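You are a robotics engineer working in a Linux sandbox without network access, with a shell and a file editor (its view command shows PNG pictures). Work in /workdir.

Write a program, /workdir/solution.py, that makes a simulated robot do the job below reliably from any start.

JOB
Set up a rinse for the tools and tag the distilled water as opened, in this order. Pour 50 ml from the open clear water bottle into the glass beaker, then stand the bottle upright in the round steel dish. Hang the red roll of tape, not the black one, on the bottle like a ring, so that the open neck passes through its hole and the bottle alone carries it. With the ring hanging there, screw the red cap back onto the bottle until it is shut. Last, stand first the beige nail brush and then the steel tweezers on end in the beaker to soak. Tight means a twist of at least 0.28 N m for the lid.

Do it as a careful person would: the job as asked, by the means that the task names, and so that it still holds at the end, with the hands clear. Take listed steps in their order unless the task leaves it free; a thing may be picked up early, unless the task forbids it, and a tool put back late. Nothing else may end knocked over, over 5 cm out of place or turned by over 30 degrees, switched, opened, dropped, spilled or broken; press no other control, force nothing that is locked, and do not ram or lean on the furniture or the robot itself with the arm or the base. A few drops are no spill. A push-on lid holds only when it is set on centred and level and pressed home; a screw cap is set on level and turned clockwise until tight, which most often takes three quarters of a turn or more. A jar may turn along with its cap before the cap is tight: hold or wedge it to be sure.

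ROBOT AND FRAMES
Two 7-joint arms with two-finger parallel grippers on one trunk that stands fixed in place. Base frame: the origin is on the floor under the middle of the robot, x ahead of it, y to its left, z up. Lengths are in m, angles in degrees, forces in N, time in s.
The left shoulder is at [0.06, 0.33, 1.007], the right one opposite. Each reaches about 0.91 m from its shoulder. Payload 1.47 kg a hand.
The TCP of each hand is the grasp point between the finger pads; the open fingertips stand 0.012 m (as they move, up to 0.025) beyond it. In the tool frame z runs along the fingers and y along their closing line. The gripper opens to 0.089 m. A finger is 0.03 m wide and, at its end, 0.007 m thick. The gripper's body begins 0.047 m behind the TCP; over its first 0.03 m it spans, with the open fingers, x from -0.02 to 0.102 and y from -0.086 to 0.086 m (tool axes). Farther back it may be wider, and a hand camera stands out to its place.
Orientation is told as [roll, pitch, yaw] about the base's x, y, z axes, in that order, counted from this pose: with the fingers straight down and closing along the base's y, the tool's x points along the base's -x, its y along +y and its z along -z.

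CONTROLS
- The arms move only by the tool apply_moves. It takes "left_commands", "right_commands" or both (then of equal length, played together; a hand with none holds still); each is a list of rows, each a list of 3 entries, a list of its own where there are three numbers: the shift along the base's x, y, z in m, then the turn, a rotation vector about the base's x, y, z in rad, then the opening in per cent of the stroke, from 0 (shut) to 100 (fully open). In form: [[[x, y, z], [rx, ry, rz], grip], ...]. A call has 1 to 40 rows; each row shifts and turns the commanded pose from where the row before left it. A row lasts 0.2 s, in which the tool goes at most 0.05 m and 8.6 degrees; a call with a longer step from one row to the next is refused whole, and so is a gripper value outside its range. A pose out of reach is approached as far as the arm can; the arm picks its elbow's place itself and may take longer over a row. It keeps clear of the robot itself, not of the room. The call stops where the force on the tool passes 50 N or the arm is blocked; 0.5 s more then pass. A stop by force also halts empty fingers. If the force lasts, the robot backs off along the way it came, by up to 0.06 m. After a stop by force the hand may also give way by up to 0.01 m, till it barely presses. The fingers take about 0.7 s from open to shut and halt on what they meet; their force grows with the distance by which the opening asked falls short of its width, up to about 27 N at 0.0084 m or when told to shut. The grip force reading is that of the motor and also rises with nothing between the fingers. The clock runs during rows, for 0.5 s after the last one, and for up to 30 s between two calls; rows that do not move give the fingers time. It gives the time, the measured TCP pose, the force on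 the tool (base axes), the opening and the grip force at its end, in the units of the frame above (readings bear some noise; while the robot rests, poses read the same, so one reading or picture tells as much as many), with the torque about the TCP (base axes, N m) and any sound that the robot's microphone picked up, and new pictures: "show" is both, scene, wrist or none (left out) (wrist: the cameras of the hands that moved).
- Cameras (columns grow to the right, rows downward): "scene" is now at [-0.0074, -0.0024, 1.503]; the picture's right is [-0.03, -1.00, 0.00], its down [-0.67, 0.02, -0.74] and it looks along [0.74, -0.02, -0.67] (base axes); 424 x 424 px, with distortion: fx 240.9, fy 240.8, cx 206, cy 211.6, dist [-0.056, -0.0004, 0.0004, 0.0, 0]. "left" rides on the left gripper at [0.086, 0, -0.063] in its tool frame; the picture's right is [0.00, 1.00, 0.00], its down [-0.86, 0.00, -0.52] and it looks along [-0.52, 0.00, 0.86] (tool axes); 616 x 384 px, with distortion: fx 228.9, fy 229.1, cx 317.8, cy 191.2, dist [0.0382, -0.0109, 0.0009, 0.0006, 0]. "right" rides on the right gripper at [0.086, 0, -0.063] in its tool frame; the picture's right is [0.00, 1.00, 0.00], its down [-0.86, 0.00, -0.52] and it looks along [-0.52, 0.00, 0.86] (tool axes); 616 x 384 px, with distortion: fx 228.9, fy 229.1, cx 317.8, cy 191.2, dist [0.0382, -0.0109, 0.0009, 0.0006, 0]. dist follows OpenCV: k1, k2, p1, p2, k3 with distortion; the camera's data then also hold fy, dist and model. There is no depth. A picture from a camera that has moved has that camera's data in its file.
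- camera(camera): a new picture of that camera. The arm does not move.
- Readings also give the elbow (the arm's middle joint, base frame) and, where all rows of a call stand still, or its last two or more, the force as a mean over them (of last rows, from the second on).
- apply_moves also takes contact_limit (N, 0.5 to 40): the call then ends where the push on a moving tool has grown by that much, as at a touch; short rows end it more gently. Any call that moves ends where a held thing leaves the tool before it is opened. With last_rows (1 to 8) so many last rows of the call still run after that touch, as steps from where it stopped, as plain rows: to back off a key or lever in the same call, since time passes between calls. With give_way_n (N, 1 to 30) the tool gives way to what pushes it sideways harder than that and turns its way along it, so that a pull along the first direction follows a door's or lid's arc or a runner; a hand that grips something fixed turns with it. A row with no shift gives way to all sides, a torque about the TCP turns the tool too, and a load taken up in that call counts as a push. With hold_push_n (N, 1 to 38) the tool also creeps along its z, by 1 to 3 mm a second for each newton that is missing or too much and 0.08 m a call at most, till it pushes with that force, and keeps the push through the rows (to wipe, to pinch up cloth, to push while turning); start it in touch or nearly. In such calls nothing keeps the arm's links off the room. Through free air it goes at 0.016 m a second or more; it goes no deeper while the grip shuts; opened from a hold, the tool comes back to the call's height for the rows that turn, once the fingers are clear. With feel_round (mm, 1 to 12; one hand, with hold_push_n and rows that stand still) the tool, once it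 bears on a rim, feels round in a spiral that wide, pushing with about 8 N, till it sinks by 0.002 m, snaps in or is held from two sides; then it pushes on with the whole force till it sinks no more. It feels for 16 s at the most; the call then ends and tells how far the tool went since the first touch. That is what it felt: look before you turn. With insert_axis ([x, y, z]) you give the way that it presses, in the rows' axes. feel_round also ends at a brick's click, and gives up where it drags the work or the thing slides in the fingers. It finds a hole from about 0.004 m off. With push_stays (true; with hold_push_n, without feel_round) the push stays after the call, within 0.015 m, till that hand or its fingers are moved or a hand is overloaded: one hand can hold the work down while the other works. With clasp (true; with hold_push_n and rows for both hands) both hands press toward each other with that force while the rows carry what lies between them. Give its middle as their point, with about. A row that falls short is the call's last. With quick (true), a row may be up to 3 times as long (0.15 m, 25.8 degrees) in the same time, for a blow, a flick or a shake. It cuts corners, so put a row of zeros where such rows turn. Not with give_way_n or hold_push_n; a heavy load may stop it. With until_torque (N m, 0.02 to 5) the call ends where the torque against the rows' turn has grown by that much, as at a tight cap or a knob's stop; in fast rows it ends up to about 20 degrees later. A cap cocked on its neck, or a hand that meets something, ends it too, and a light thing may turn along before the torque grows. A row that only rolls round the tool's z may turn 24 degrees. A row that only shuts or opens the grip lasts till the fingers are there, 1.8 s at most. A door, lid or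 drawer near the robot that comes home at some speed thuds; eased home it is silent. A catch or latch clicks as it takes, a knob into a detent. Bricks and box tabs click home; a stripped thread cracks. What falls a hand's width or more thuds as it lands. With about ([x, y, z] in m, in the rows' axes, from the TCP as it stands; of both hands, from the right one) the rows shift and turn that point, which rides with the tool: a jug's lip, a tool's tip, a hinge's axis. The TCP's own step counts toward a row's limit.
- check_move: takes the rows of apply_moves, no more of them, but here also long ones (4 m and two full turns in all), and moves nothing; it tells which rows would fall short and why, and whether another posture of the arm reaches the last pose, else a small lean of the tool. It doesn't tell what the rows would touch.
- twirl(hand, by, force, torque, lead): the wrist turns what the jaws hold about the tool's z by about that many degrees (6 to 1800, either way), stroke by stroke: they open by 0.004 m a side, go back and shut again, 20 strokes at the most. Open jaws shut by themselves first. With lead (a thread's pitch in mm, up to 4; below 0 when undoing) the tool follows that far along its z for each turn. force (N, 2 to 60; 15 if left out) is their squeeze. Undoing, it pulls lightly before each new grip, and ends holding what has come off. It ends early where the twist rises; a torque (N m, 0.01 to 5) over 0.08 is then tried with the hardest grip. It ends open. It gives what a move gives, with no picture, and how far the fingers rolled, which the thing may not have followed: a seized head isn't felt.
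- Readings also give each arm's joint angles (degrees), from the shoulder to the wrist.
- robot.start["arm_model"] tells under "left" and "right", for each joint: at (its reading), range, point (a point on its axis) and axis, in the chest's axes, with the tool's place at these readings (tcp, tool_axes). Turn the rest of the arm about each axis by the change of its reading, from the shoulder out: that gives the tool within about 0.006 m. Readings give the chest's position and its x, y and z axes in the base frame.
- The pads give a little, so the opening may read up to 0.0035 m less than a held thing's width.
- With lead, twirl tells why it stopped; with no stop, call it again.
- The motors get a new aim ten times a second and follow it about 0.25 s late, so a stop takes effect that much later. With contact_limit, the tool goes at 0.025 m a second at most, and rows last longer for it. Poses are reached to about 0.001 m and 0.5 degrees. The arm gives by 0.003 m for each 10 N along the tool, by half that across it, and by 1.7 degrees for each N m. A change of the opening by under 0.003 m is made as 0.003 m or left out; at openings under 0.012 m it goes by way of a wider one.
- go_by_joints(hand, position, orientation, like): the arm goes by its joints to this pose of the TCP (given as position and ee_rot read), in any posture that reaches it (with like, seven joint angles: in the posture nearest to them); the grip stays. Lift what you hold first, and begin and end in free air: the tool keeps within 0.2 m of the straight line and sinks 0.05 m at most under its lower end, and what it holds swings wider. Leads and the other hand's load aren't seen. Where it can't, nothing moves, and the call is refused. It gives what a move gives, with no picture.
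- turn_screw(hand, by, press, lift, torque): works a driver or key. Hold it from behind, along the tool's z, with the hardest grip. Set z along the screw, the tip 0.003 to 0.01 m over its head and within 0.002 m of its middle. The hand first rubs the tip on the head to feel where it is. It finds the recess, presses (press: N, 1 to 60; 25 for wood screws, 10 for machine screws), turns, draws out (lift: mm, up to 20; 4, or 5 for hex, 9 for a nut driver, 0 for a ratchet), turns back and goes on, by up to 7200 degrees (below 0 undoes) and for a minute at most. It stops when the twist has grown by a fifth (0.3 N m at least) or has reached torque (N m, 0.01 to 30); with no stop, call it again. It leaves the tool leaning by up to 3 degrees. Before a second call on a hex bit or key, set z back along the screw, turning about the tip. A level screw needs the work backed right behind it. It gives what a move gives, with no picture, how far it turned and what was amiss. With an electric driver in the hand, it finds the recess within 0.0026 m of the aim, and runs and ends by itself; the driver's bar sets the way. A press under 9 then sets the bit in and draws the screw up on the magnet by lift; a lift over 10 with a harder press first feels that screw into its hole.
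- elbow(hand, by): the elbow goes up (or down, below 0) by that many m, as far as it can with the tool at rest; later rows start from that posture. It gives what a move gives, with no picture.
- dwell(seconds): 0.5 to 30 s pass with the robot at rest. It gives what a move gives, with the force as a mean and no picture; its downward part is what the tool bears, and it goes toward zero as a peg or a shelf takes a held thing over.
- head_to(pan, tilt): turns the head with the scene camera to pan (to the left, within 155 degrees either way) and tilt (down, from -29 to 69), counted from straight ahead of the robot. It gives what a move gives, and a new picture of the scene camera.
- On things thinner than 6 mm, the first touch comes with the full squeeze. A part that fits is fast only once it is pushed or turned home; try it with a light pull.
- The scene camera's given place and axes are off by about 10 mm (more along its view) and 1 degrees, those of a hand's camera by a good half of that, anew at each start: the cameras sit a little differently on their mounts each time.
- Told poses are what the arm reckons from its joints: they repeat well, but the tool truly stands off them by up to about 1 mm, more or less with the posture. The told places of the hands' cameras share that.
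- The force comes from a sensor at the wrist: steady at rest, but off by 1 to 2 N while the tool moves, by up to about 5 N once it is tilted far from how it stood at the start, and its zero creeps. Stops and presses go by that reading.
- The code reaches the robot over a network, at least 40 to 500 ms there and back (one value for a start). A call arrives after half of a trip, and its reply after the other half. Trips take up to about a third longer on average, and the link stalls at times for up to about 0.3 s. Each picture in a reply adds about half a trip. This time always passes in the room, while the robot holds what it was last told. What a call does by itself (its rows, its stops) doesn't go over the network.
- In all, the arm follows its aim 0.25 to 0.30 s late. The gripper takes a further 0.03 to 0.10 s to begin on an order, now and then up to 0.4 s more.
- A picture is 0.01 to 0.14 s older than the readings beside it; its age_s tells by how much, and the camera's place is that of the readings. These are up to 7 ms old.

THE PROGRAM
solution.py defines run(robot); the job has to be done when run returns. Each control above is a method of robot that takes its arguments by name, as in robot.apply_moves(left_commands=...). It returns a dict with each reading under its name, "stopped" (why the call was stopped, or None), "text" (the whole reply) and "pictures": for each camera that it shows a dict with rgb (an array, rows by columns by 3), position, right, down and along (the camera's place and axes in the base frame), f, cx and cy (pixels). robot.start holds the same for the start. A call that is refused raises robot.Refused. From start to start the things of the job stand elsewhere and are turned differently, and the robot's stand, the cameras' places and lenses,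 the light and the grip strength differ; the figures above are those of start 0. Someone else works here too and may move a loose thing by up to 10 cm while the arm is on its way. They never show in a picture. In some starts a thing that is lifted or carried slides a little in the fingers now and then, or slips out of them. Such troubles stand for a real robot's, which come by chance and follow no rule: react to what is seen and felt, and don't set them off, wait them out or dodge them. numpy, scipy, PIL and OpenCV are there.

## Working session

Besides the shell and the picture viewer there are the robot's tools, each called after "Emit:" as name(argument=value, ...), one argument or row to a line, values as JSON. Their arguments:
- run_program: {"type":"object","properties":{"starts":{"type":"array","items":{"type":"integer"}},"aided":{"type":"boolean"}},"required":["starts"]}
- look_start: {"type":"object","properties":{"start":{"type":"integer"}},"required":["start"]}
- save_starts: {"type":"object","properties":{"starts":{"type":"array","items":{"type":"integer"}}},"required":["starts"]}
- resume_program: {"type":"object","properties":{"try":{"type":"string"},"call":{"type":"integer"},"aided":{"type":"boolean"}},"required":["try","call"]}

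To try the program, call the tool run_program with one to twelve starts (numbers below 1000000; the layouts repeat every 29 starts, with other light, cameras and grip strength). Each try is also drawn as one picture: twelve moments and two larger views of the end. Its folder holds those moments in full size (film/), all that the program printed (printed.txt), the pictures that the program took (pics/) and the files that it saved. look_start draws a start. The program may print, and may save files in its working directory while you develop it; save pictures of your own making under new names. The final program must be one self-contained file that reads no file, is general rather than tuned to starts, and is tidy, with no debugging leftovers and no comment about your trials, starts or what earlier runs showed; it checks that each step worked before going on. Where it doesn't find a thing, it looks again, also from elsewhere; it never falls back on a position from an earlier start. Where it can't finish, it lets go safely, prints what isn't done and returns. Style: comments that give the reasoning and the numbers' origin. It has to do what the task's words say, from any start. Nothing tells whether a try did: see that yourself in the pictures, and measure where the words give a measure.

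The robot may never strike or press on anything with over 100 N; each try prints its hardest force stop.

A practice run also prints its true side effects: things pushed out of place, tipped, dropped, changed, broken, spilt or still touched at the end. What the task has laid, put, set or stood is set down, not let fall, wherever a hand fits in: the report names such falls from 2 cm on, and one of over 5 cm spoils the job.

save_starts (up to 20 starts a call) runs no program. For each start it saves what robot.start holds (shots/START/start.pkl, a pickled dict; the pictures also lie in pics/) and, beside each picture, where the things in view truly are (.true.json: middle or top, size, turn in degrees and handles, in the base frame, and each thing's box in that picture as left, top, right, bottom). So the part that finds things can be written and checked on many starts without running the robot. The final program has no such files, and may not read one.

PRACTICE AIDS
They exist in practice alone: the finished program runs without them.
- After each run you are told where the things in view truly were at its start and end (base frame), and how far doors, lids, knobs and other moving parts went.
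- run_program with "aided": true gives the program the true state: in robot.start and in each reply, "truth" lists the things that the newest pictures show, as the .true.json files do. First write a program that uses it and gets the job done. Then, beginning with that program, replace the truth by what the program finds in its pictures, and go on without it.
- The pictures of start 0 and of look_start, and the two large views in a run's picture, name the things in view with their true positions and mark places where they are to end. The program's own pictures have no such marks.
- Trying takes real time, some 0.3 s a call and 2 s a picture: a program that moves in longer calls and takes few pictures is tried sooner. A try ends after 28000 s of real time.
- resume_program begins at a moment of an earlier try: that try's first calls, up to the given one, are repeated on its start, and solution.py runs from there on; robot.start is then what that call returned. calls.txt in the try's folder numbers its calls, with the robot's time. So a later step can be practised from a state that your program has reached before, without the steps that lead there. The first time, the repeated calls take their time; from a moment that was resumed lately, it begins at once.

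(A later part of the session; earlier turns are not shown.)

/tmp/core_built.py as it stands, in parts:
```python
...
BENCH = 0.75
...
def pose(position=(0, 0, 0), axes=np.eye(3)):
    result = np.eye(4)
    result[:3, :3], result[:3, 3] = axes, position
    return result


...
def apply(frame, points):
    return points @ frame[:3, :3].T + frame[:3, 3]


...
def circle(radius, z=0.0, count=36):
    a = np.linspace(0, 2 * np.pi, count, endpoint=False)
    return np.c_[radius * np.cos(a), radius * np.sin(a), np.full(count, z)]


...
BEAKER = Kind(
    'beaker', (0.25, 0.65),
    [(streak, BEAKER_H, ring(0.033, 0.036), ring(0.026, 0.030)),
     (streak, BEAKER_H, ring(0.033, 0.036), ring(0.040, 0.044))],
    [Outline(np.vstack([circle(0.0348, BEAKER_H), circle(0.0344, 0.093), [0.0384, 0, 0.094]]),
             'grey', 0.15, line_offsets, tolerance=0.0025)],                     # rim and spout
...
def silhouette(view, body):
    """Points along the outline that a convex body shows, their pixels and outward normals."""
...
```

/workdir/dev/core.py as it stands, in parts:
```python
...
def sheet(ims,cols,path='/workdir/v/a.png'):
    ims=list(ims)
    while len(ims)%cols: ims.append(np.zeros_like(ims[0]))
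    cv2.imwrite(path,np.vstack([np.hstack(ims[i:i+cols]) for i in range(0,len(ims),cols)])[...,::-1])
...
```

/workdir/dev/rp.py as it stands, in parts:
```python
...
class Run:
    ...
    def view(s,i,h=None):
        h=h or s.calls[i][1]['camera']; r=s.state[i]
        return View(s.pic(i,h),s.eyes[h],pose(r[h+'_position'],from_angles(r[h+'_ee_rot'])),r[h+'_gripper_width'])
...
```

```bash
cd /workdir; cat src/c_find.py
```

```text
# ------------------------------------------------------------------------------ finding things
# A thing is found in two steps. Its cues are correlated with a map of the bench, made from all
# views at the cue's height; then its outlines are fitted to the edges in each picture.

def ramp(value, low, high):
    return np.clip((value - low) / (high - low), 0, 1)


# Against the bench's colour, red things have a redness near 0.5, the label's stripe -0.5 and the
# brush 0.13. Steel has a yellowness near -0.1, the brush 0.12 and the floor over 0.2.
def red(view):
    return ramp(view.redness, 0.2, 0.35)


def thin_red(view):
    return cv2.dilate(ramp(view.redness, 0.1, 0.22), np.ones((3, 3)))


def thin_teal(view):
    return cv2.dilate(ramp(-view.redness, 0.11, 0.2), np.ones((3, 3)))


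def steel(view):
    return ramp(-view.yellowness, 0.03, 0.07) * ramp(-abs(view.redness), -0.16, -0.11)


def beige(view):
    return (ramp(view.redness, 0.04, 0.08) * ramp(-view.redness, -0.28, -0.21)
            * ramp(view.redness - view.yellowness, -0.1, -0.05))


def bristly(view):
    return ramp(cv2.blur(view.thin_dark, (5, 5)), 0.025, 0.06)


def smooth_beige(view):
    return beige(view) * (1 - bristly(view))


def streak(view):
    return ramp(view.thin_dark, 0.05, 0.25)


def bare(view):
    tint = np.maximum(abs(view.redness), abs(view.yellowness))
    return ramp(-tint, -0.06, -0.035) * ramp(view.grey, 0.35, 0.5) * (1 - streak(view))


def ring(inner, outer):
    return lambda u, v: (np.hypot(u, v) >= inner) & (np.hypot(u, v) <= outer)


def slab(length, width, aside=0.0):
    return lambda u, v: (abs(u) <= length / 2) & (abs(v - aside) <= width / 2)


def border(length, width, thickness):
    return lambda u, v: (slab(length + 2 * thickness, width + 2 * thickness)(u, v)
                         & ~slab(length, width)(u, v))


def cylinder(radius, low, top):
    return np.vstack([circle(radius, low), circle(radius, top)])


def rounded(length, width, radius, z):
    arc = circle(radius, z, 20) @ turn(UP, 9)
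    return arc + np.sign(arc) * [length / 2 - radius, width / 2 - radius, 0]


@dataclass(eq=False)
class Outline:
    """The silhouette of a convex body, as an edge or as a line in one of a View's images."""
    body: np.ndarray
    image: str
    contrast: float          # the least that counts; below 0 where the image rises outward
    search: callable = edge_offsets
    tolerance: float = 0.0012
    hidden_by: np.ndarray = None    # another convex body; the part that it overlaps is left out
    steepest: float = 90.0          # degrees over the thing's own level from which it still shows


@dataclass(eq=False)
class Kind:
    name: str
    least: tuple             # the cue score and the outline support that it must reach
    cues: list               # (feature, height, a region that has it, a region that has not)
    outlines: list
    columns: list            # what it fills when it stands: (place along its x, radius, height)
    spheres: list = ()       # what it fills when it is carried
    long: bool = False       # whether it has a heading, along its x
    lopsided: bool = False   # whether its cues differ between its left and its right
    leftmost: float = 1.0    # the y beyond which the hand that needs it could not take it

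    @property
    def radius(self):
        return max(abs(x) + radius for x, radius, _ in self.columns)


def red_body(radius, low, top, **more):
    return Outline(cylinder(radius, low, top), 'red_level', 0.05, **more)


# The red outlines show up to 1 mm inside the true size, as the sides shade off toward them.
BOTTLE = Kind(
    'bottle', (0.17, 0.5),
    [(thin_red, COLLAR_TOP - 0.001, ring(0.014, 0.018), ring(0.026, 0.032)),
     (thin_teal, LABEL_TOP - 0.002, ring(0.035, 0.040), ring(0.054, 0.060))],
    [red_body(COLLAR_R, COLLAR_LOW, COLLAR_TOP, hidden_by=cylinder(0.0155, COLLAR_TOP + 0.002, BOTTLE_H)),
     # The label's top edge has its teal inside on the far half, and outside on the near half.
     # From above, the bottle's shoulder refracts it out of sight.
     *(Outline(circle(LABEL_R, LABEL_TOP, 60), 'red_level', side * 0.02, steepest=62,
               hidden_by=cylinder(LABEL_R, LABEL_TOP + side * 0.005, LABEL_TOP + side * 0.03))
       for side in (-1, 1))],
    [(0, BOTTLE_R, 0.18), (0, TAPE_R, 0.225), (0, CAP_R, BOTTLE_H + 0.006)],
    [[0, 0, h, BOTTLE_R] for h in (0.04, 0.07, 0.1, 0.13, SHOULDER_H)]
    + [[0, 0, 0.195, 0.023], [0, 0, 0.226, 0.018]] + [[*p, 0.01] for p in circle(0.029, 0.01, 8)])
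BEAKER = Kind(
    'beaker', (0.25, 0.65),
    [(streak, BEAKER_H, ring(0.033, 0.036), ring(0.026, 0.030)),
     (streak, BEAKER_H, ring(0.033, 0.036), ring(0.040, 0.044))],
    [Outline(np.vstack([circle(0.0348, BEAKER_H), circle(0.0344, 0.093), [0.0384, 0, 0.094]]),
             'grey', 0.15, line_offsets, tolerance=0.0025)],                     # rim and spout
    [(0, BEAKER_R + 0.003, BEAKER_H)])
DISH = Kind(
    'dish', (0.3, 0.55),
    [(steel, DISH_H - 0.01, ring(0, 0.064), ring(0.082, 0.095))],
    [Outline(circle(DISH_R, DISH_H, 60), 'warm_level', -0.03)],
    [(0, DISH_R, DISH_H)])
TAPE = Kind(
    'red tape', (0.2, 0.55),
    [(red, TAPE_H, ring(0.023, 0.029), ring(0, 0.015)),
     (red, TAPE_H, ring(0.023, 0.029), ring(0.046, 0.052))],
    [red_body(0.0306, 0.0005, TAPE_H), Outline(circle(TAPE_CORE_R, TAPE_H), 'red_level', -0.05)],
    [(0, TAPE_R, TAPE_H)],
    [[*p, 0.011] for p in circle(0.022, TAPE_H / 2, 8)])
CAP = Kind(
    'cap', (0.35, 0.55),
    [(red, CAP_H, ring(0, 0.015), ring(0.023, 0.029))],
    [Outline(np.vstack([circle(0.017), circle(0.0161, 0.0208), circle(0.0151, CAP_H)]), 'red_level', 0.05)],
    [(0, CAP_R, CAP_H)],
    [[0, 0, CAP_H / 2, 0.019]])
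NAIL_BRUSH = Kind(
    'nail brush', (0.22, 0.65),
    [(beige, 0.03, slab(0.088, 0.030), border(0.105, 0.048, 0.008)),
     (smooth_beige, 0.03, slab(0.07, 0.016), border(0.105, 0.048, 0.008))],
    [Outline(np.vstack([rounded(0.0942, 0.0354, 0.0126, z) for z in (0.017, 0.031)]
                       + [rounded(0.09, 0.0312, 0.0105, BRUSH[2])]), 'red_level', 0.02)],
    [(x, 0.02, BRUSH[2]) for x in (-0.03, -0.01, 0.01, 0.03)],
    [[x, 0, BRUSH[2] / 2, 0.021] for x in (-0.03, -0.01, 0.01, 0.03)], long=True)
STEEL_TWEEZERS = Kind(                                       # their x points to the tips
    'tweezers', (0.4, 0.68),
    [(streak, 0.004, slab(0.1, 0.007), border(0.14, 0.02, 0.006)),
     (bare, 0.004, slab(0.1, 0.008, 0.015), slab(0.1, 0.005)),
     (bare, 0.004, slab(0.1, 0.008, -0.015), slab(0.1, 0.005))],
    [],
    [(x, 0.008, TWEEZERS[2]) for x in np.linspace(-0.055, 0.055, 8)],
    [[x, 0, TWEEZERS[2] / 2, 0.007] for x in np.linspace(-0.054, 0.054, 7)], long=True, leftmost=0.25)
KINDS = (BOTTLE, BEAKER, DISH, TAPE, CAP, NAIL_BRUSH, STEEL_TWEEZERS)


def rolled_brush(roll, cues, **more):
    """How the brush looks when it lies rolled over by this angle. It fills the same room."""
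    frame = pose(BRUSH[2] / 2 * UP, turn(X, roll)) @ pose(-BRUSH[2] / 2 * UP)
    return replace(NAIL_BRUSH, cues=cues, **more, outlines=[
        replace(outline, body=apply(frame, outline.body)) for outline in NAIL_BRUSH.outlines])


# After a fall it may lie on its back, or on its side: leaning on its bristles, or square.
BRUSH_ON_BACK = rolled_brush(180, [(beige, 0.014, slab(0.088, 0.030), border(0.105, 0.048, 0.008)),
                                   (bristly, 0.025, slab(0.07, 0.016), border(0.125, 0.07, 0.008))])
BRUSH_ON_SIDE = [rolled_brush(roll, [(beige, 0.03, slab(0.086, 0.014, -0.006), border(0.105, 0.056, 0.008)),
                                     (bristly, 0.022, slab(0.074, 0.012, 0.012), slab(0.08, 0.01, -0.007))],
                              lopsided=True) for roll in (77, 90)]
GUISES = {NAIL_BRUSH: (NAIL_BRUSH, BRUSH_ON_BACK, *BRUSH_ON_SIDE)}

CELL = 0.002
REACH = np.array([[0.36, -0.76], [0.88, 0.76]])              # the area in which the hands can work


def bench_map(views, feature, height, area):
    """A feature on a level plane, averaged over the views, and where it was seen at all."""
    columns, rows = np.ceil((area[1] - area[0]) / CELL).astype(int)
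    cells = np.array([[CELL, 0, area[0, 0]], [0, CELL, area[0, 1]], [0, 0, height], [0, 0, 1]])
    grid = np.stack([*np.meshgrid(np.arange(columns), np.arange(rows)),
                     np.ones((rows, columns))], -1).astype(np.float32)
    total, weights = np.zeros((2, rows, columns), np.float32)
    for view in views:
        warp = view.lens @ inverse(view.camera)[:3] @ cells
        value, clear = (cv2.warpPerspective(image, warp, (columns, rows),
                                            flags=cv2.INTER_LINEAR | cv2.WARP_INVERSE_MAP)
                        for image in (feature(view), view.clear))
        depth = grid @ warp[2].astype(np.float32)
        weight = clear * (depth > 0.02) / np.maximum(depth, 0.1) ** 2     # near views are sharper
        total += value * weight
        weights += weight
    return total / (weights + 1e-6), (weights > 0.5).astype(np.float32)


def candidates(kind, views, area, floor=BENCH, count=3):
    """The poses within the area at which the kind's cues fit best, with their scores."""
    area = np.minimum(area, [1, kind.leftmost]) + [[-0.1], [0.1]]
    maps = {cue[:2]: None for cue in kind.cues}
    for feature, height in maps:
        value, seen = bench_map(views, feature, floor + height, area)
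        maps[feature, height] = value / np.maximum(cv2.blur(seen, (15, 15)), 0.6)
    x, y = np.meshgrid(*[np.arange(-48, 49) * CELL] * 2)
    headings, scores = np.arange(0, 360 if kind.lopsided else 180, 6) if kind.long else [0], []
    for angle in headings:
        c, s, _ = heading(angle)
        score = 1.0
        for feature, height, *regions in kind.cues:
            has, lacks = (region(c * x + s * y, c * y - s * x) for region in regions)
            kernel = (has / has.sum() - lacks / lacks.sum()).astype(np.float32)
            rim = min(np.argmax(kernel.any(0)), np.argmax(kernel.any(1)),
                      np.argmax(kernel.any(0)[::-1]), np.argmax(kernel.any(1)[::-1]))
            contrast = cv2.filter2D(maps[feature, height], -1, kernel[rim:97 - rim, rim:97 - rim])
            score = score * np.maximum(contrast[50:-50, 50:-50], 0)
        scores.append(score)
    best, which = np.max(scores, 0) ** (1 / len(kind.cues)), np.argmax(scores, 0)
    found = []
    for _ in range(count):
        row, column = np.unravel_index(np.argmax(best), best.shape)
        place = area[0] + 0.1 + CELL * np.array([column, row])
        found.append((best[row, column], pose([*place, floor], turn(UP, headings[which[row, column]]))))
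        cv2.circle(best, (int(column), int(row)), 20, -1, -1)
    return found


def silhouette(view, body):
    """Points along the outline that a convex body shows, their pixels and outward normals."""
    # The outline is taken in a camera turned toward the body, as part of it may be out of view.
    eye = view.camera[:3, 3]
    local = (body - eye) @ axes_from(body.mean(0) - eye, view.camera[:3, 0])
    flat = view.lens[0, 0] * local[:, :2] / np.maximum(local[:, 2:], 0.005)
    a = cv2.convexHull(flat.astype(np.float32), returnPoints=False)[:, 0]
    b = np.roll(a, -1)
    lengths = np.linalg.norm(flat[b] - flat[a], axis=1)
    ends = np.cumsum(lengths)
    marks = np.linspace(0, ends[-1], int(np.clip(ends[-1] / 3, 24, 100)), endpoint=False)
    side = np.searchsorted(ends, marks, 'right')
    edges = body[b[side]] - body[a[side]]
    points = body[b[side]] - ((ends[side] - marks) / lengths[side])[:, None] * edges
    pixels = view.project(points)
    return points, pixels, unit(view.project(points + 0.01 * edges) - pixels)[:, ::-1] * [1, -1]


def sight(view, outline, place, slack):
    """Look for an outline in a picture, up to `slack` from where it should be.

    Returns its visible points, the pixels found for them, their normals times the trust in each,
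    and three amounts of outline: that found in its place, that visible, and the least worth trusting.
    """
    points, pixels, normals = silhouette(view, apply(place, outline.body))
    depth = apply(inverse(view.camera), points)[:, 2]
    visible = (depth > 0.02) & (np.min([sample(view.clear, pixels + d * normals)[:, 0]
                                        for d in (-2, 2)], 0) > 0.99)
    if outline.hidden_by is not None:
        hull = cv2.convexHull(view.project(apply(place, outline.hidden_by)).astype(np.float32))
        visible &= [cv2.pointPolygonTest(hull, tuple(p), False) < 0 for p in pixels]
    toward_camera = unit(apply(inverse(place), view.camera[:3, 3]) - outline.body.mean(0))
    if not visible.any() or toward_camera[2] > heading(outline.steepest)[1]:
        return None
    whole, points, pixels, normals = len(points), points[visible], pixels[visible], normals[visible]
    scale = view.lens[0, 0] / depth[visible]                             # px to the metre
    reach = round(np.clip(max(slack, outline.tolerance, 0.002) * scale.mean(), 2.5, 25) * 2) / 2
    image = np.sign(outline.contrast, dtype=np.float32) * getattr(view, outline.image)
    offsets, strength = outline.search(image, pixels, normals, reach, scale)
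    found = strength > abs(outline.contrast)
    trust = found / np.sqrt(1 + (offsets / (0.35 * reach)) ** 2)
    hits = found & (abs(offsets) < np.maximum(1.5, outline.tolerance * scale))
    return (points, pixels + offsets[:, None] * normals, normals * trust[:, None],
            scale.mean() * np.array([hits.sum(), len(hits), min(0.3 * whole, 13)]))


def fit(kind, views, guess, spread, about=None, slack=0.006):
    """Fit a thing's outlines to the pictures, starting up to `slack` off.

    `spread` is how far the pose may differ from the guess (shifts, then turns in rad) in the
    frame `about`. Returns the pose and the share of the visible outline that was found on it.
    """
    about = guess if about is None else about
    x = np.zeros(6)

    def changed(x):
        return about @ nudge(x) @ inverse(about) @ guess

    for share in (1, 0.6, 0.3, 0.15, 0):
        now = changed(x)
        sightings = [(view, *seen) for view in views for outline in kind.outlines
                     for seen in [sight(view, outline, now, slack * share)] if seen]
        if not sightings:
            return guess, 0.0
        x = gauss_newton(lambda x: np.concatenate(
            [((view.project(apply(changed(x) @ inverse(now), points)) - target) * normals).sum(1)
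             for view, points, target, normals, _ in sightings]), x, np.maximum(spread, 1e-6))
    hits, shown, least = np.array([seen[-1] for seen in sightings]).T
    return changed(x), hits.sum() / max(shown.sum(), least.max())


def match_tweezers(views, guess):
    """Place the tweezers by their shade, as their thin shiny arms have no outline to rely on.

    They show as a dark spindle that begins abruptly at the closed end, and widens and fades
    toward the tips. Returns the pose and a support: the tweezers correlate with that spindle by
    0.95 or more, other thin dark things by 0.92 at the most.
    """
    u, v = np.meshgrid(np.arange(-100, 101), np.arange(-40, 41))         # mm along and across
    points = apply(guess, np.stack([u, v, np.full(u.shape, 4)], -1) / 1000)
    total, weights = np.zeros((2, *u.shape), np.float32)
    for view in views:
        pixels = view.project(points)
        shade = cv2.GaussianBlur(sample(view.shade, pixels), (0, 0), 1)
        around = cv2.morphologyEx(shade, cv2.MORPH_CLOSE, np.ones((25, 1)))
        on_wood = ramp(around / max(np.median(around[30:-30]), 0.05), 0.6, 0.8)   # not beyond its edge
        weight = (cv2.erode(sample(view.clear, pixels), np.ones((5, 5)))
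                  / np.linalg.norm(view.camera[:3, 3] - guess[:3, 3]) ** 4)
        total += weight * on_wood * np.clip((around - shade) / (abs(around) + 0.05), 0, 0.7)
        weights += weight
    u, v, found = u[20:-20, 25:-25], v[20:-20, 25:-25], []
    for angle in (flip + a for flip in (0, 180) for a in range(-10, 11)):
        c, s, _ = heading(angle)
        along, across = c * u + s * v, c * v - s * u
        spindle = (np.interp(along, [-65, -56, -28, 0, 28, 56, 64], [0, 0.26, 0.43, 0.44, 0.33, 0.11, 0])
                   * np.exp(-0.5 * (across / (5.1 + along / 43)) ** 2)).astype(np.float32)
        likeness = cv2.matchTemplate(total / (weights + 1e-6), spindle, cv2.TM_CCOEFF_NORMED)
        _, best, _, (column, row) = cv2.minMaxLoc(likeness)
        found.append((best, angle, (column - 25) / 1000, (row - 20) / 1000))
    best, angle, x, y = max(found)
    return guess @ pose([x, y, 0], turn(UP, angle)), ramp(best, 0.8, 1)


def refine(kind, views, guess):
    """Fit a thing that rests on a level surface, at the height of the guess."""
    if kind is STEEL_TWEEZERS:
        return match_tweezers(views, guess)
    place, support = fit(kind, views, guess, np.array([0.01, 0.01, 0, 0, 0, 0.1 * kind.long]))
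    if kind is BEAKER and support > 0.2:         # its spout may point any way, and matters no further
        place, support = max((fit(kind, views, pose(guess[:3, 3], turn(UP, angle)),
                                  np.array([0.01, 0.01, 0, 0, 0, 0.1])) for angle in range(0, 360, 30)),
                             key=lambda fitted: fitted[1])
        place = pose(place[:3, 3])
    return place, support


def finds(kind, views, area, floor=BENCH):
    """The places at which both a kind's cues and its outlines are there, each with its merit."""
    for score, guess in candidates(kind, views, area, floor):
        if score > kind.least[0]:
            place, support = refine(kind, views, guess)
            if support > kind.least[1]:
                yield score * support, place


def find(kind, views, area, floor=BENCH, doubt=1):
    """Where the thing stands, or None. With `doubt`, its merit has to be so many times the least."""
    merit, place = max(finds(kind, views, area, floor), key=lambda found: found[0], default=(0, None))
    return place if merit > doubt * np.prod(kind.least) else None


def track(kind, views, before, doubt=1):
    """Where a thing is that was last seen at `before`, or None."""
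    place, support = refine(kind, views, before)
    if support >= kind.least[1]:
        return place
    # Someone may move a thing by up to 10 cm. If it is nowhere else, a poor view of it will do.
    elsewhere = find(kind, views, before[:2, 3] + [[-0.13], [0.13]], before[2, 3], doubt)
    return place if elsewhere is None and support >= 0.7 * kind.least[1] else elsewhere


def bench_area(views):
    """The corners of the bench's front part, where there is bare wood and so room for things."""
    wood = bench_map(views, bare, BENCH, REACH)[0] > 0.5
    front = np.argmax(wood.mean(0) > 0.3)
    rows = np.nonzero(wood[:, front + 10:front + 100].mean(1) > 0.3)[0]
    low = REACH[0] + CELL * np.array([front, rows[0]])
    return np.array([low, [min(low[0] + 0.36, REACH[1, 0]), REACH[0, 1] + CELL * rows[-1]]])
```

```bash
cd /workdir; cat src/a_base.py; cat dev/rp.py; cat dev/wrap.py; cat dev/lg.sh; cat dev/core.py
```

```text
"""Pour 50 ml, stand the bottle in the dish, ring it with tape, cap it, and soak two tools.

The right hand pours, holds the bottle and moves the tools; the left hand brings the tape and
the cap. Everything is found with the two hand cameras, which are first calibrated against the
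bench and the fingers. Lengths are in m, forces in N, and a pose is a 4 x 4 matrix.
"""
import copy
import warnings
from contextlib import suppress
from dataclasses import dataclass, replace
from functools import cached_property
from itertools import product

import cv2
import numpy as np
from scipy.sparse import coo_matrix
from scipy.sparse.csgraph import connected_components
from scipy.spatial.transform import Rotation

# Sizes of the bench and of the things on it, as measured. Heights count from a thing's foot.
BENCH = 0.75
BOTTLE_R, BOTTLE_H, SHOULDER_H, NECK_H = 0.038, 0.243, 0.16, 0.218
MOUTH_R = 0.014
COLLAR_R, COLLAR_LOW, COLLAR_TOP = 0.0162, 0.218, 0.222    # the red band under the thread
LABEL_R, LABEL_TOP = 0.0377, 0.14                           # its top stripe is teal
BEAKER_R, BEAKER_H, BEAKER_WALL, BEAKER_FLOOR = 0.0355, 0.095, 0.002, 0.004
DISH_R, DISH_H, DISH_FLOOR, DISH_FLOOR_R = 0.0755, 0.042, 0.014, 0.058
TAPE_R, TAPE_CORE_R, TAPE_HOLE_R, TAPE_H = 0.031, 0.0203, 0.0175, 0.019
CAP_R, CAP_H = 0.0175, 0.022
BRUSH = np.array([0.095, 0.036, 0.034])
TWEEZERS = np.array([0.120, 0.011, 0.009])

X, Y, UP = np.eye(3)
HANDS = ('left', 'right')
STROKE = 0.089
FINGERS_DOWN = np.diag([-1.0, 1.0, -1.0])                   # where roll, pitch and yaw are zero


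class Trouble(Exception):
    """A step did not work; the message says how."""


class NoWay(Trouble):
    """No move was found that keeps clear of everything, so nothing has been touched."""


class Refusal(Trouble):
    """The robot refused a call, so nothing has moved."""


# ------------------------------------------------------------------------------------ geometry

def unit(v):
    v = np.asarray(v, float)
    return v / np.linalg.norm(v, axis=-1, keepdims=True)


def heading(degrees):
    return np.array([np.cos(np.radians(degrees)), np.sin(np.radians(degrees)), 0.0])


def bearing(v):
    return np.degrees(np.arctan2(v[1], v[0]))


def pose(position=(0, 0, 0), axes=np.eye(3)):
    result = np.eye(4)
    result[:3, :3], result[:3, 3] = axes, position
    return result


def turn(axis, degrees):
    return Rotation.from_rotvec(np.radians(degrees) * np.asarray(axis, float)).as_matrix()


def nudge(six):
    """The pose made of a shift and a rotation vector."""
    return pose(six[:3], Rotation.from_rotvec(six[3:6]).as_matrix())


def axes_from(z, x):
    """Axes with this z, and with their x as near to the given one as can be."""
    z = unit(z)
    x = unit(x - z * (x @ z))
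    return np.column_stack([x, np.cross(z, x), z])


def from_angles(angles):
    return Rotation.from_euler('xyz', angles, degrees=True).as_matrix() @ FINGERS_DOWN


def to_angles(axes):
    with warnings.catch_warnings():
        warnings.simplefilter('ignore')      # a level tool is in gimbal lock, which does no harm
        return Rotation.from_matrix(axes @ FINGERS_DOWN).as_euler('xyz', degrees=True)


def shifted(frame, shift):
    return pose(frame[:3, 3] + shift, frame[:3, :3])


def backed(tool, distance, up=0.0):
    return shifted(tool, up * UP - distance * tool[:3, 2])


def at_height(frame, z):
    return shifted(frame, (z - frame[2, 3]) * UP)


def apply(frame, points):
    return points @ frame[:3, :3].T + frame[:3, 3]


def inverse(frame):
    return np.linalg.inv(frame)


def difference(a, b):
    """The shift and the rotation vector, in base axes, that lead from pose a to pose b."""
    return b[:3, 3] - a[:3, 3], Rotation.from_matrix(b[:3, :3] @ a[:3, :3].T).as_rotvec()


def apart(a, b):
    """The level distance between two poses."""
    return np.linalg.norm(a[:2, 3] - b[:2, 3])


def lean(frame):
    """The angle in degrees between a frame's z and the vertical."""
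    return np.degrees(np.arccos(np.clip(frame[2, 2], -1, 1)))


def circle(radius, z=0.0, count=36):
    a = np.linspace(0, 2 * np.pi, count, endpoint=False)
    return np.c_[radius * np.cos(a), radius * np.sin(a), np.full(count, z)]


def tip_reach(width):
    """How far the fingertips stand beyond the TCP; they swing on an arc (felt on the bench)."""
    return np.interp(width, [0.008, 0.0326, 0.062, STROKE], [0.025, 0.0244, 0.0205, 0.012])

from core import *
class Run:
    def __init__(s,d):
        s.d=d=d if d.startswith('/') else '/workdir/runs/'+d; s.calls=pickle.load(open(d+'/calls.pkl','rb')); s.eyes={h:Eye() for h in HANDS}; s.state=[]; cur={}
        for n,a,r in s.calls:
            if isinstance(r,dict): cur={**cur,**r}
            s.state.append(cur)
        try: cal=pickle.load(open(d+'/cal.pkl','rb'))
        except FileNotFoundError:
            V=[s.view(i,h) for i in range(5) for h in HANDS]; calibrate(V); learn_wood(V); cal={h:(e.mount,e.wood) for h,e in s.eyes.items()}; pickle.dump(cal,open(d+'/cal.pkl','wb'))
        for h in HANDS: s.eyes[h].mount,s.eyes[h].wood=cal[h]
    def file(s,i,h):
        idx=[j for j,c in enumerate(s.calls) if isinstance(c[2],dict) and h in (c[2].get('pictures') or {})]
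        F=sorted(glob.glob(f'{s.d}/pics/*_{h}.png')); assert len(F)==len(idx),(len(F),len(idx)); return F[idx.index(i)]
    def pic(s,i,h): return dict(s.calls[i][2]['pictures'][h],rgb=cv2.imread(s.file(i,h))[...,::-1].copy())
    def view(s,i,h=None):
        h=h or s.calls[i][1]['camera']; r=s.state[i]
        return View(s.pic(i,h),s.eyes[h],pose(r[h+'_position'],from_angles(r[h+'_ee_rot'])),r[h+'_gripper_width'])
    def looks(s): return [i for i,c in enumerate(s.calls) if c[0]=='camera']
    def truth(s,i,k):
        tt=[t for t in tr(s.calls[i][2]) if t['name']==NAMES[k] and not(k is TAPE and t['yaw']==-90.0)]
        return tt[0] if tt else None
    def place(s,i,k):
        t=s.truth(i,k)
        if t is None: return None
        if k in (BEAKER,DISH): return pose([*t['top'][:2],BENCH])
        return pose(np.array(t['centre'])-[0,0,t['size'][2]/2],turn(UP,t['yaw']*k.long))
def whos(R):
    log=open(R.d+'/log.txt').read().split('\n'); return {int(l.split()[0]):l.split()[2] for l in log if l[:1].isdigit() and len(l.split())>2}


# ---- dev wrapper (not part of the final program)
import pickle as _pickle, sys as _sys, traceback as _tb, time as _time
_core_run, _core_fit, _core_candidates, _core_print = run, fit, candidates, print
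_NAMES = {'distilled water bottle': 'bottle', 'beaker': 'beaker', 'parts dish': 'dish', 'insulating tape': 'red tape', 'lid': 'cap', 'nail brush': 'nail brush', 'tweezers': 'tweezers'}
_MID = {'bottle': 0.1215, 'beaker': 0.095, 'dish': 0.02, 'red tape': 0.0095, 'cap': 0.011, 'nail brush': 0.017, 'tweezers': 0.0045}
_LOG = None
def _log(*a): _core_print(*a, file=_LOG, flush=True)
def _mm(v): return '(' + ','.join(f'{1000 * x:.1f}' for x in v) + ')'
def _who():
    f, names = _sys._getframe(2), []
    while f:
        n = f.f_code.co_name
        if n in ('run', '_core_run'): break
        if n not in ('call', 'command', 'play', '<listcomp>', '<genexpr>'): names.append(n)
        f = f.f_back
    return '/'.join(names[::-1])
class _Recorder:
    def __init__(s, robot):
        s.robot, s.start, s.Refused, s.n, s.calls, s.truth = robot, robot.start, robot.Refused, 0, [], {}
        s.black = None; s.keep('start', {}, robot.start)
    def keep(s, name, args, r):
        r = dict(r)
        if r.get('pictures'): r['pictures'] = {c: {k: v for k, v in p.items() if k != 'rgb'} for c, p in r['pictures'].items()}
        s.calls.append((name, args, r))
        T = r.get('truth') or []
        for t in (T['things'] if isinstance(T, dict) else T):
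            n = _NAMES.get(t['name'])
            if n and r.get('pictures'):
                c = np.array(t.get('centre', t.get('top')))
                if n == 'beaker': c[2] += 0.091
                if n == 'dish': c[2] += 0.006
                if n == 'red tape':
                    if s.black is None and t.get('yaw') == -90.0: s.black = c
                    if s.black is not None and np.linalg.norm(c - s.black) < 0.004: continue
                old = s.truth.get(n)
                if old is not None and np.linalg.norm(c - old[0]) > 0.0015 and name != 'start': _log(f'      TRUE {n} {_mm(old[0])} -> {_mm(c)} yaw {t.get("yaw")} tilt {t.get("tilt")}')
                s.truth[n] = (c, t.get('yaw'), t.get('tilt'), s.n)
    def __getattr__(s, name):
        def call(**args):
            s.n += 1
            try: r = getattr(s.robot, name)(**args)
            except s.Refused as e:
                s.calls.append((name, args, e.__class__.__name__ + str(e))); _log(s.n, _who(), name, 'REFUSED', e); raise
            h = args.get('hand') or ('left' if 'left_commands' in args else 'right'); info = ''
            if name == 'camera': info = args['camera']
            elif name == 'check_move': info = ' '.join(str(v) for k, v in r.items() if 'short' in k)[:300]
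            elif name == 'dwell':
                z = from_angles(r['right_ee_rot'])[:, 2]
                info = f"{(np.array(r['right_torque']) + np.cross(LEVER * z, r['right_ft_force'])) @ np.cross(UP, z) / LEVER:.2f} {-r['right_mean force'][2]:.2f}"
            else:
                R = from_angles(r[h + '_ee_rot'])
                info = f"{h[0]} {_mm(r[h + '_position'])} x^{np.degrees(np.arccos(np.clip(R[2, 0], -1, 1))):.1f} w{r[h + '_gripper_width'] * 1000:.1f} F{r[h + '_ft_force']} q{[round(a) for a in r[h + '_joint angles']]}".replace(', ', ',')
                if name == 'twirl': info += f" rolled {r.get('fingers rolled')} strokes {r.get('strokes')}"
            _log(s.n, f"{r.get('t', 0):.1f}", _who(), info, *(['STOP', r['stopped'][:140]] if r.get('stopped') else []), *[l for l in r.get('text', '').split('\n') if 'heard' in l])
            s.keep(name, args, r)
            return r
        return call
def run(robot):
    global _LOG, fit, candidates, print
    _LOG = open('log.txt', 'w'); rec = _Recorder(robot)
    def fit(kind, views, guess, *a, **k):
        place, support = _core_fit(kind, views, guess, *a, **k)
        mid = apply(place, _MID[kind.name] * UP); t = rec.truth.get(kind.name)
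        _log(f'      fit {kind.name} {support:.2f} at {_mm(mid)} lean {lean(place):.1f} d{_mm(place[:3, 3] - guess[:3, 3])}' + (f' err {_mm(mid - t[0])}' + '?' * (t[3] != rec.n) if t else ''))
        return place, support
    def candidates(kind, *a, **k):
        c = _core_candidates(kind, *a, **k); _log(f'      cand {kind.name}', [round(float(s), 2) for s, _ in c]); return c
    def print(*a): _core_print(*a); _log('>>>', *a)
    try: _core_run(rec)
    except Exception: _tb.print_exc(); _log(_tb.format_exc())
    _pickle.dump(rec.calls, open('calls.pkl', 'wb'))
#!/bin/sh
# lg.sh run from to : log lines of calls from..to, short
awk -v a=$2 -v b=$3 '/^[0-9]+ /{n=$1} n>=a && n<=b' /workdir/runs/$1/log.txt | grep -v 'can_reach $' | sed 's/ q\[.*\]//; s/the force on the tool changed by as much as was asked.*/touch/; s/[a-z_]*\/\([a-z_]*\/[a-z_]*\) /\1 /' | cut -c1-${W:-170}
import glob,os,sys,pickle,time,json
_src=''.join(open(f).read() for f in sorted(glob.glob('/workdir/src/*.py')))
open('/tmp/core_built.py','w').write(_src)
sys.path.insert(0,'/tmp')
from core_built import *
import core_built as C
np.set_printoptions(precision=2,suppress=True,linewidth=180)
def tr(rep):
    t=rep['truth']
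    return t['things'] if isinstance(t,dict) else t
def mkviews(L,eyes=None):
    eyes=eyes or {h:Eye() for h in HANDS}
    return [View(r['pictures'][h],eyes[h],pose(r[h+'_position'],from_angles(r[h+'_ee_rot'])),r[h+'_gripper_width']) for r in L for h in HANDS],eyes
def survey_views(f):
    L=pickle.load(open(f,'rb')); V,eyes=mkviews(L); cal=pickle.load(open('/workdir/dev/cal2.pkl','rb'))
    key=[k for k in cal if k.split('/')[-2]==f.split('/')[-2]][0]
    for h in HANDS: eyes[h].mount,eyes[h].wood=cal[key][h]
    return L,V
NAMES={BOTTLE:'distilled water bottle',BEAKER:'beaker',DISH:'parts dish',TAPE:'insulating tape',CAP:'lid',NAIL_BRUSH:'nail brush',STEEL_TWEEZERS:'tweezers'}
def overlay(v,kind,p,size=260,pad=1.5,label=''):
    B=np.vstack([apply(p,o.body) for o in kind.outlines])
    uv=np.clip(v.project(B[apply(inverse(v.camera),B)[:,2]>0.015]),0,v.size)
    if not len(uv) or np.ptp(uv,axis=0).max()<3: return np.zeros((size,size,3),np.uint8)
    c=(uv.min(0)+uv.max(0))/2; r=np.ptp(uv,axis=0).max()/2*pad; s=size/(2*r)
    M=np.array([[s,0,size/2-s*c[0]],[0,s,size/2-s*c[1]]]); im=cv2.warpAffine(v.rgb,M,(size,size),flags=cv2.INTER_CUBIC)
    for o in kind.outlines:
        for q in np.clip(silhouette(v,apply(p,o.body))[1],-999,1999): cv2.circle(im,tuple(((q@M[:,:2].T+M[:,2])*16).astype(int)),12,(0,255,0),-1,cv2.LINE_AA,4)
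    cv2.putText(im,label,(2,12),0,0.4,(255,255,0)); return im
def sheet(ims,cols,path='/workdir/v/a.png'):
    ims=list(ims)
    while len(ims)%cols: ims.append(np.zeros_like(ims[0]))
    cv2.imwrite(path,np.vstack([np.hstack(ims[i:i+cols]) for i in range(0,len(ims),cols)])[...,::-1])
def true_pose(T,k,near=None):
    tt=[t for t in T if t['name']==NAMES[k] and (k is not TAPE or t['size'][0]>0.058)]
    if not tt: return None
    t=tt[0]; return pose([*t.get('centre',t.get('top'))[:2],BENCH],turn(UP,t['yaw']))
```

```bash
cd /workdir; grep -n '>>>' runs/020_start254/log.txt; W=170 dev/lg.sh 020_start254 300 400 | grep -v 'fit beaker' | cut -c1-190
```

```text
164:>>> poured 52 ml
196:>>> LEVEL [0.5469, -0.2803, 0.75]
327:>>> stand the nail brush in the beaker: the beaker had been moved
379:>>> stand the nail brush in the beaker: the beaker had been moved
495:>>> done
```

```bash
cd /workdir; sed -n 285,420p runs/020_start254/log.txt | grep -v 'can_reach $' | sed 's/ q\[.*\]//' | cut -c1-170 | awk '/fit beaker/{c++; if(c>1 && c<13) next} !/fit beaker/{c=0} {print}'
```

```text
134 0.0 persist/screw_cap/tighten left
      fit cap 0.92 at (619.9,177.2,1002.0) lean 4.4 d(1.9,0.1,3.0)
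135 269.1 persist/screw_cap/deliver/release/move l (616.7,175.9,1021.7) x^90.6 w59.6 F[-0.7,-0.1,0.6]
136 271.6 persist/screw_cap/deliver/back_out/move l (616.4,176.2,1078.1) x^90.2 w59.6 F[-0.5,-0.2,0.1]
137 273.0 persist/screw_cap/release/move r (615.9,176.2,875.0) x^0.2 w88.8 F[-0.9,-0.2,1.2]
138 275.7 persist/screw_cap/back_out/move r (592.8,47.6,902.8) x^0.2 w88.8 F[-0.9,-0.1,1.4]
140 278.8 persist/soak_brush/soak/take/reach_for/close_in/park/go/move l (559.4,440.4,1100.1) x^89.7 w59.6 F[-0.2,0.5,0.6]
142 285.1 persist/soak_brush/soak/take/reach_for/close_in/go/move r (558.2,-498.0,926.9) x^108.1 w60.1 F[0.5,0.3,0.3]
143 0.0 persist/soak_brush/soak/take/reach_for/close_in/look right
      fit nail brush 1.00 at (535.4,-426.9,767.0) lean 0.0 d(0.5,1.5,0.0)
      fit beaker 0.50 at (545.1,-277.2,845.0) lean 0.0 d(-1.8,3.1,0.0)
      fit beaker 0.43 at (545.7,-277.6,845.0) lean 0.0 d(-1.2,2.8,0.0)
      cand beaker [0.19, 0.18, 0.18]
144 287.9 persist/soak_brush/soak/take/reach_for/close_in/move r (554.6,-481.7,827.7) x^107.8 w60.1 F[0.1,-0.3,0.3]
145 0.0 persist/soak_brush/soak/take/reach_for/close_in/look right
      fit nail brush 1.00 at (535.6,-427.9,767.0) lean 0.0 d(0.2,-1.0,0.0)
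      fit beaker 0.74 at (536.3,-250.3,845.0) lean 0.0 d(-10.5,30.0,0.0)
      fit beaker 0.11 at (560.3,-269.0,845.0) lean 0.0 d(13.4,11.3,0.0)
>>> stand the nail brush in the beaker: the beaker had been moved
146 290.8 persist/recover/back_out/move r (557.9,-497.8,928.1) x^108.1 w60.1 F[0.1,0.2,0.2]
148 292.5 persist/soak_brush/soak/take/reach_for/close_in/go/move r (560.7,-497.1,925.7) x^108.1 w60.1 F[0.0,0.0,0.4]
149 0.0 persist/soak_brush/soak/take/reach_for/close_in/look right
      fit nail brush 1.00 at (535.2,-426.8,767.0) lean 0.0 d(-0.4,1.1,0.0)
      fit beaker 0.10 at (542.8,-244.7,845.0) lean 0.0 d(6.5,5.5,0.0)
      cand beaker [0.2, 0.18, 0.16]
150 295.1 persist/soak_brush/soak/take/reach_for/close_in/move r (553.9,-480.2,828.7) x^108.3 w60.1 F[0.2,0.0,0.8]
151 0.0 persist/soak_brush/soak/take/reach_for/close_in/look right
      fit nail brush 1.00 at (535.7,-428.3,767.0) lean 0.0 d(0.5,-1.5,0.0)
      fit beaker 0.71 at (536.0,-244.3,845.0) lean 0.0 d(-0.3,6.0,0.0)
      fit beaker 0.72 at (535.4,-245.0,845.0) lean 0.0 d(-0.9,5.3,0.0)
152 299.0 persist/soak_brush/soak/take/reach_for/close_in/touch r (550.4,-471.2,780.4) x^107.6 w60.1 F[-0.1,0.0,0.6]
153 300.9 persist/soak_brush/soak/take/lift/seize/move r (550.5,-471.3,780.7) x^107.7 w35.7 F[-0.1,0.0,0.6]
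154 302.7 persist/soak_brush/soak/take/lift/back_out/move r (550.6,-471.4,835.7) x^107.6 w35.7 F[0.0,0.2,-0.2]
155 0.0 persist/soak_brush/soak/take/lift/look right
      fit nail brush 0.98 at (535.8,-428.5,821.9) lean 0.1 d(0.0,-0.0,-0.0)
      fit nail brush 1.00 at (537.0,-431.2,822.6) lean 0.1 d(1.2,-2.7,0.7)
      fit nail brush 1.00 at (536.2,-429.0,822.0) lean 0.8 d(0.4,-0.3,0.1)
157 311.8 persist/soak_brush/soak/go/move r (636.9,-368.1,952.9) x^17.7 w35.7 F[-0.4,0.1,0.7]
158 0.0 persist/soak_brush/soak/look right
      fit nail brush 0.65 at (638.5,-355.2,910.4) lean 90.0 d(0.0,0.0,0.0)
      fit nail brush 1.00 at (640.5,-354.5,910.2) lean 90.0 d(2.0,0.7,-0.2)
      fit nail brush 1.00 at (640.5,-354.3,909.8) lean 89.9 d(2.0,0.9,-0.6)
      fit beaker 0.19 at (536.8,-252.5,845.0) lean 0.0 d(0.5,-2.2,0.0)
      cand beaker [0.55, 0.17, 0.15]
      fit beaker 0.85 at (546.5,-279.4,845.0) lean 0.0 d(0.2,0.9,-0.0)
      fit beaker 0.85 at (546.5,-279.4,845.0) lean 0.0 d(0.2,0.9,-0.0)
>>> stand the nail brush in the beaker: the beaker had been moved
160 314.9 persist/soak_brush/soak/go/move r (645.9,-398.0,954.0) x^17.7 w35.7 F[-0.5,0.0,0.7]
161 0.0 persist/soak_brush/soak/look right
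      fit nail brush 1.00 at (649.5,-384.4,911.3) lean 90.0 d(0.0,0.0,0.0)
      fit nail brush 1.00 at (649.6,-384.3,911.2) lean 90.0 d(0.1,0.1,-0.1)
      fit nail brush 1.00 at (649.6,-384.4,911.5) lean 90.1 d(0.1,-0.0,0.2)
      fit beaker 0.87 at (545.6,-279.1,845.0) lean 0.0 d(-0.9,0.3,-0.0)
      fit beaker 0.90 at (545.5,-279.0,845.0) lean 0.0 d(-0.9,0.4,-0.0)
162 318.1 persist/soak_brush/soak/move r (543.3,-289.4,955.2) x^18.0 w35.7 F[-0.7,0.0,0.6]
163 0.0 persist/soak_brush/soak/look right
      fit nail brush 1.00 at (546.6,-275.9,912.3) lean 89.7 d(-0.0,-0.0,-0.0)
      fit nail brush 1.00 at (546.1,-276.2,912.5) lean 89.7 d(-0.5,-0.3,0.2)
      fit nail brush 1.00 at (546.1,-276.0,911.8) lean 89.5 d(-0.5,-0.1,-0.6)
164 325.1 persist/soak_brush/soak/touch r (544.2,-289.2,856.9) x^17.5 w35.7 F[-0.3,-0.1,1.5] STOP stopped in row 27 (right hand): the force on the tool changed by as much
165 326.2 persist/soak_brush/soak/let_go_in_beaker/move r (544.1,-289.2,860.6) x^17.5 w35.7 F[-0.6,-0.2,0.8]
166 327.6 persist/soak_brush/soak/let_go_in_beaker/move r (543.8,-289.3,861.2) x^17.5 w40.7 F[-0.8,-0.2,1.3]
167 328.8 persist/soak_brush/soak/let_go_in_beaker/deliver/release/move r (543.8,-289.3,861.1) x^17.5 w40.7 F[-0.7,-0.2,1.3]
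168 331.1 persist/soak_brush/soak/let_go_in_beaker/deliver/back_out/move r (534.3,-345.7,939.6) x^17.6 w40.7 F[-0.5,-0.3,1.2]
170 334.3 persist/soak_brush/verify/watch/go/move r (546.5,-308.3,951.1) x^65.0 w88.4 F[-0.1,0.0,0.9]
171 0.0 persist/soak_brush/verify/watch/look right
      fit beaker 0.94 at (545.9,-280.0,845.0) lean 0.0 d(-0.4,-1.0,-0.0)
```

```bash
cd /workdir; export OMP_NUM_THREADS=1 OPENBLAS_NUM_THREADS=1; cat > dev/t80.py <<'E'
from rp import *
R=Run('020_start254'); ims=[]
for i,p in ((145,[.5363,-.2503]),(145,[.546,-.280])):
    v=R.view(i); im=v.rgb.copy()
    for q in silhouette(v,apply(pose([*p,BENCH]),BEAKER.outlines[0].body))[1]:
        cv2.circle(im,tuple(np.clip(q,-999,1999).astype(int)),1,(0,255,0),-1)
    ims.append(im)
sheet(ims,2)
E
cd dev; python3 t80.py; cd ..; grep -n '>>>' runs/020_start250/log.txt runs/020_start257/log.txt
```

```text
runs/020_start250/log.txt:167:>>> poured 52 ml
runs/020_start250/log.txt:192:>>> level the right hand has no free way level
runs/020_start250/log.txt:291:>>> screw the cap on: the cap did not screw down level and tight
runs/020_start250/log.txt:329:>>> screw the cap on: the cap did not screw down level and tight
runs/020_start250/log.txt:395:>>> stand the nail brush in the beaker: the nail brush had been moved
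runs/020_start250/log.txt:405:>>> stand the nail brush in the beaker: the nail brush had been moved
runs/020_start250/log.txt:537:>>> done
runs/020_start257/log.txt:281:>>> poured 51 ml
runs/020_start257/log.txt:309:>>> LEVEL [0.5384, -0.0797, 0.75]
runs/020_start257/log.txt:324:>>> hang the red tape on the bottle: the red tape had been moved
runs/020_start257/log.txt:566:>>> done
```

View /workdir/v/a.png

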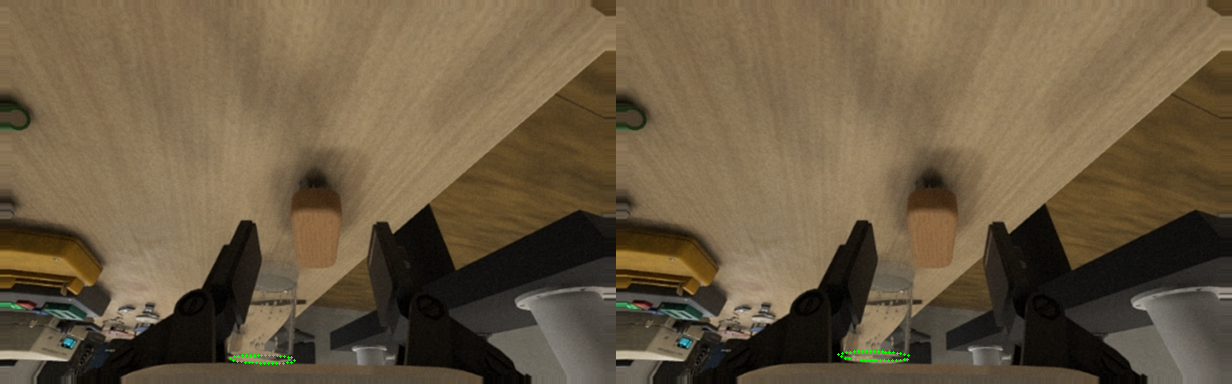

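```bash
cd /workdir; f(){ sed -n $2p runs/$1/log.txt | grep -v 'can_reach $' | sed 's/ q\[.*\]//' | cut -c1-170 | awk '/fit beaker/{c++; if(c>1 && c<13) next} !/fit beaker/{c=0} {print}'; }; f 020_start250 378,430; echo; f 020_start257 316,340; grep -n 'fit red tape' runs/020_start257/log.txt | head -3;  grep -n 'fit nail' runs/020_start250/log.txt | head -3; cat runs/020_start250/printed.txt | head -30; ls runs/020_start250
```

```text
      fit beaker 0.77 at (720.2,-100.5,845.0) lean 0.0 d(-0.2,-2.0,-0.0)
182 399.0 persist/soak_brush/soak/take/reach_for/close_in/move r (670.9,-267.6,827.9) x^107.8 w60.1 F[-0.4,1.0,0.2]
183 0.0 persist/soak_brush/soak/take/reach_for/close_in/look right
      fit nail brush 0.09 at (718.8,-315.1,767.0) lean 0.0 d(6.3,-6.5,0.0)
      cand nail brush [0.85, 0.5, 0.39]
      fit nail brush 1.00 at (718.3,-246.6,767.0) lean 0.0 d(7.7,0.0,0.0)
      fit nail brush 0.39 at (695.6,-225.2,767.0) lean 0.0 d(15.0,-6.6,0.0)
      fit nail brush 0.26 at (742.2,-270.1,767.0) lean 0.0 d(3.7,6.5,0.0)
>>> stand the nail brush in the beaker: the nail brush had been moved
184 401.1 persist/recover/back_out/move r (661.4,-258.5,926.2) x^108.0 w60.1 F[-0.1,0.4,-0.6]
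186 402.8 persist/soak_brush/soak/take/reach_for/close_in/go/move r (691.4,-219.8,927.2) x^88.1 w60.1 F[-0.6,0.3,-0.5]
187 0.0 persist/soak_brush/soak/take/reach_for/close_in/look right
      fit nail brush 0.00 at (718.3,-246.6,767.0) lean 0.0 d(0.0,0.0,0.0)
      cand nail brush [0.96, 0.47, 0.43]
      fit nail brush 1.00 at (719.1,-225.5,767.0) lean 0.0 d(2.8,-1.0,0.0)
      fit nail brush 0.46 at (738.8,-244.1,767.0) lean 0.0 d(-7.5,8.5,0.0)
      fit nail brush 0.39 at (691.0,-199.4,767.0) lean 0.0 d(4.7,-2.8,0.0)
>>> stand the nail brush in the beaker: the nail brush had been moved
188 404.2 persist/recover/back_out/move r (691.3,-220.2,927.1) x^88.1 w60.1 F[-0.3,0.1,-0.6]
190 410.0 persist/soak_brush/soak/take/reach_for/close_in/go/move r (747.1,-251.4,926.6) x^87.9 w60.1 F[-0.1,0.0,-0.4]
191 0.0 persist/soak_brush/soak/take/reach_for/close_in/look right
      fit nail brush 0.95 at (721.1,-222.1,767.0) lean 0.0 d(2.1,3.5,0.0)
      fit beaker 0.77 at (719.6,-97.6,845.0) lean 0.0 d(-0.9,0.9,0.0)
      fit beaker 0.92 at (719.9,-96.4,845.0) lean 0.0 d(-0.5,2.1,-0.0)
192 412.0 persist/soak_brush/soak/take/reach_for/close_in/move r (749.6,-249.4,827.2) x^88.1 w60.1 F[0.3,0.3,-0.6]
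193 0.0 persist/soak_brush/soak/take/reach_for/close_in/look right
      fit nail brush 1.00 at (721.1,-222.3,767.0) lean 0.0 d(-0.0,-0.2,0.0)
      fit beaker 0.00 at (720.5,-98.5,845.0) lean 0.0 d(0.0,0.0,0.0)
      cand beaker [0.16, 0.16, 0.12]
194 415.1 persist/soak_brush/soak/take/reach_for/close_in/touch r (751.1,-249.6,778.3) x^88.1 w60.1 F[0.0,-0.1,-0.5]
195 416.8 persist/soak_brush/soak/take/lift/seize/move r (750.7,-249.7,778.3) x^88.0 w36.0 F[-0.4,0.3,-0.5]

      fit bottle 0.00 at (616.1,360.4,885.5) lean 0.0 d(0.0,0.0,0.0)
      cand bottle [0.0, 0.0, 0.0]
      fit dish 0.85 at (613.5,359.0,770.0) lean 0.0 d(-2.0,-1.6,0.0)
114 223.2 persist/hang_tape/take/reach_for/close_in/move l (527.0,587.7,810.3) x^90.2 w88.7 F[0.0,0.3,0.1]
115 0.0 persist/hang_tape/take/reach_for/close_in/look left
      fit red tape 0.14 at (535.6,589.7,759.5) lean 0.0 d(7.7,2.1,0.0)
      cand red tape [1.0, 0.17, 0.17]
      fit red tape 1.00 at (561.1,545.8,759.5) lean 0.0 d(-0.9,0.2,0.0)
>>> hang the red tape on the bottle: the red tape had been moved
116 226.1 persist/recover/back_out/move l (530.0,588.5,906.6) x^89.8 w88.7 F[0.3,-0.2,0.2]
118 229.2 persist/hang_tape/take/reach_for/close_in/go/move l (561.7,546.5,906.5) x^90.0 w88.7 F[0.5,-0.1,0.0]
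119 0.0 persist/hang_tape/take/reach_for/close_in/look left
      fit red tape 0.92 at (561.2,546.9,759.5) lean 0.0 d(0.1,1.1,0.0)
      fit bottle 0.00 at (616.1,360.4,885.5) lean 0.0 d(0.0,0.0,0.0)
      cand bottle [0.0, 0.0, 0.0]
      fit dish 1.00 at (613.2,359.4,770.0) lean 0.0 d(-2.3,-1.3,0.0)
120 232.1 persist/hang_tape/take/reach_for/close_in/move l (560.5,546.6,809.6) x^89.9 w88.7 F[0.5,0.3,0.0]
121 0.0 persist/hang_tape/take/reach_for/close_in/look left
      fit red tape 0.93 at (561.0,546.4,759.5) lean 0.0 d(-0.2,-0.5,0.0)
      fit bottle 0.00 at (616.1,360.4,885.5) lean 0.0 d(0.0,0.0,0.0)
      cand bottle [0.0, 0.0, 0.0]
      fit dish 0.00 at (615.5,360.7,770.0) lean 0.0 d(0.0,0.0,0.0)
      cand dish [0.09, 0.09, 0.05]
122 235.5 persist/hang_tape/take/reach_for/close_in/touch l (561.7,546.8,775.6) x^89.8 w88.7 F[0.7,0.4,0.1]
39:      fit red tape 0.99 at (529.4,588.2,759.5) lean 0.0 d(1.4,2.2,0.0)
315:      fit red tape 0.98 at (528.0,587.6,759.5) lean 0.0 d(-1.4,-0.5,0.0)
321:      fit red tape 0.14 at (535.6,589.7,759.5) lean 0.0 d(7.7,2.1,0.0)
32:      fit nail brush 0.98 at (712.6,-308.4,767.0) lean 0.0 d(2.6,-2.4,-0.0)
33:      fit nail brush 0.49 at (731.0,-326.8,767.0) lean 0.0 d(-9.0,7.2,-0.0)
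34:      fit nail brush 0.42 at (688.7,-284.0,767.0) lean 0.0 d(6.7,-8.0,-0.0)
poured 52 ml
level the right hand has no free way level
screw the cap on: the cap did not screw down level and tight
screw the cap on: the cap did not screw down level and tight
stand the nail brush in the beaker: the nail brush had been moved
stand the nail brush in the beaker: the nail brush had been moved
done
calls.pkl
calls.txt
film
film.png
log.txt
pics
printed.txt
solution.py
```

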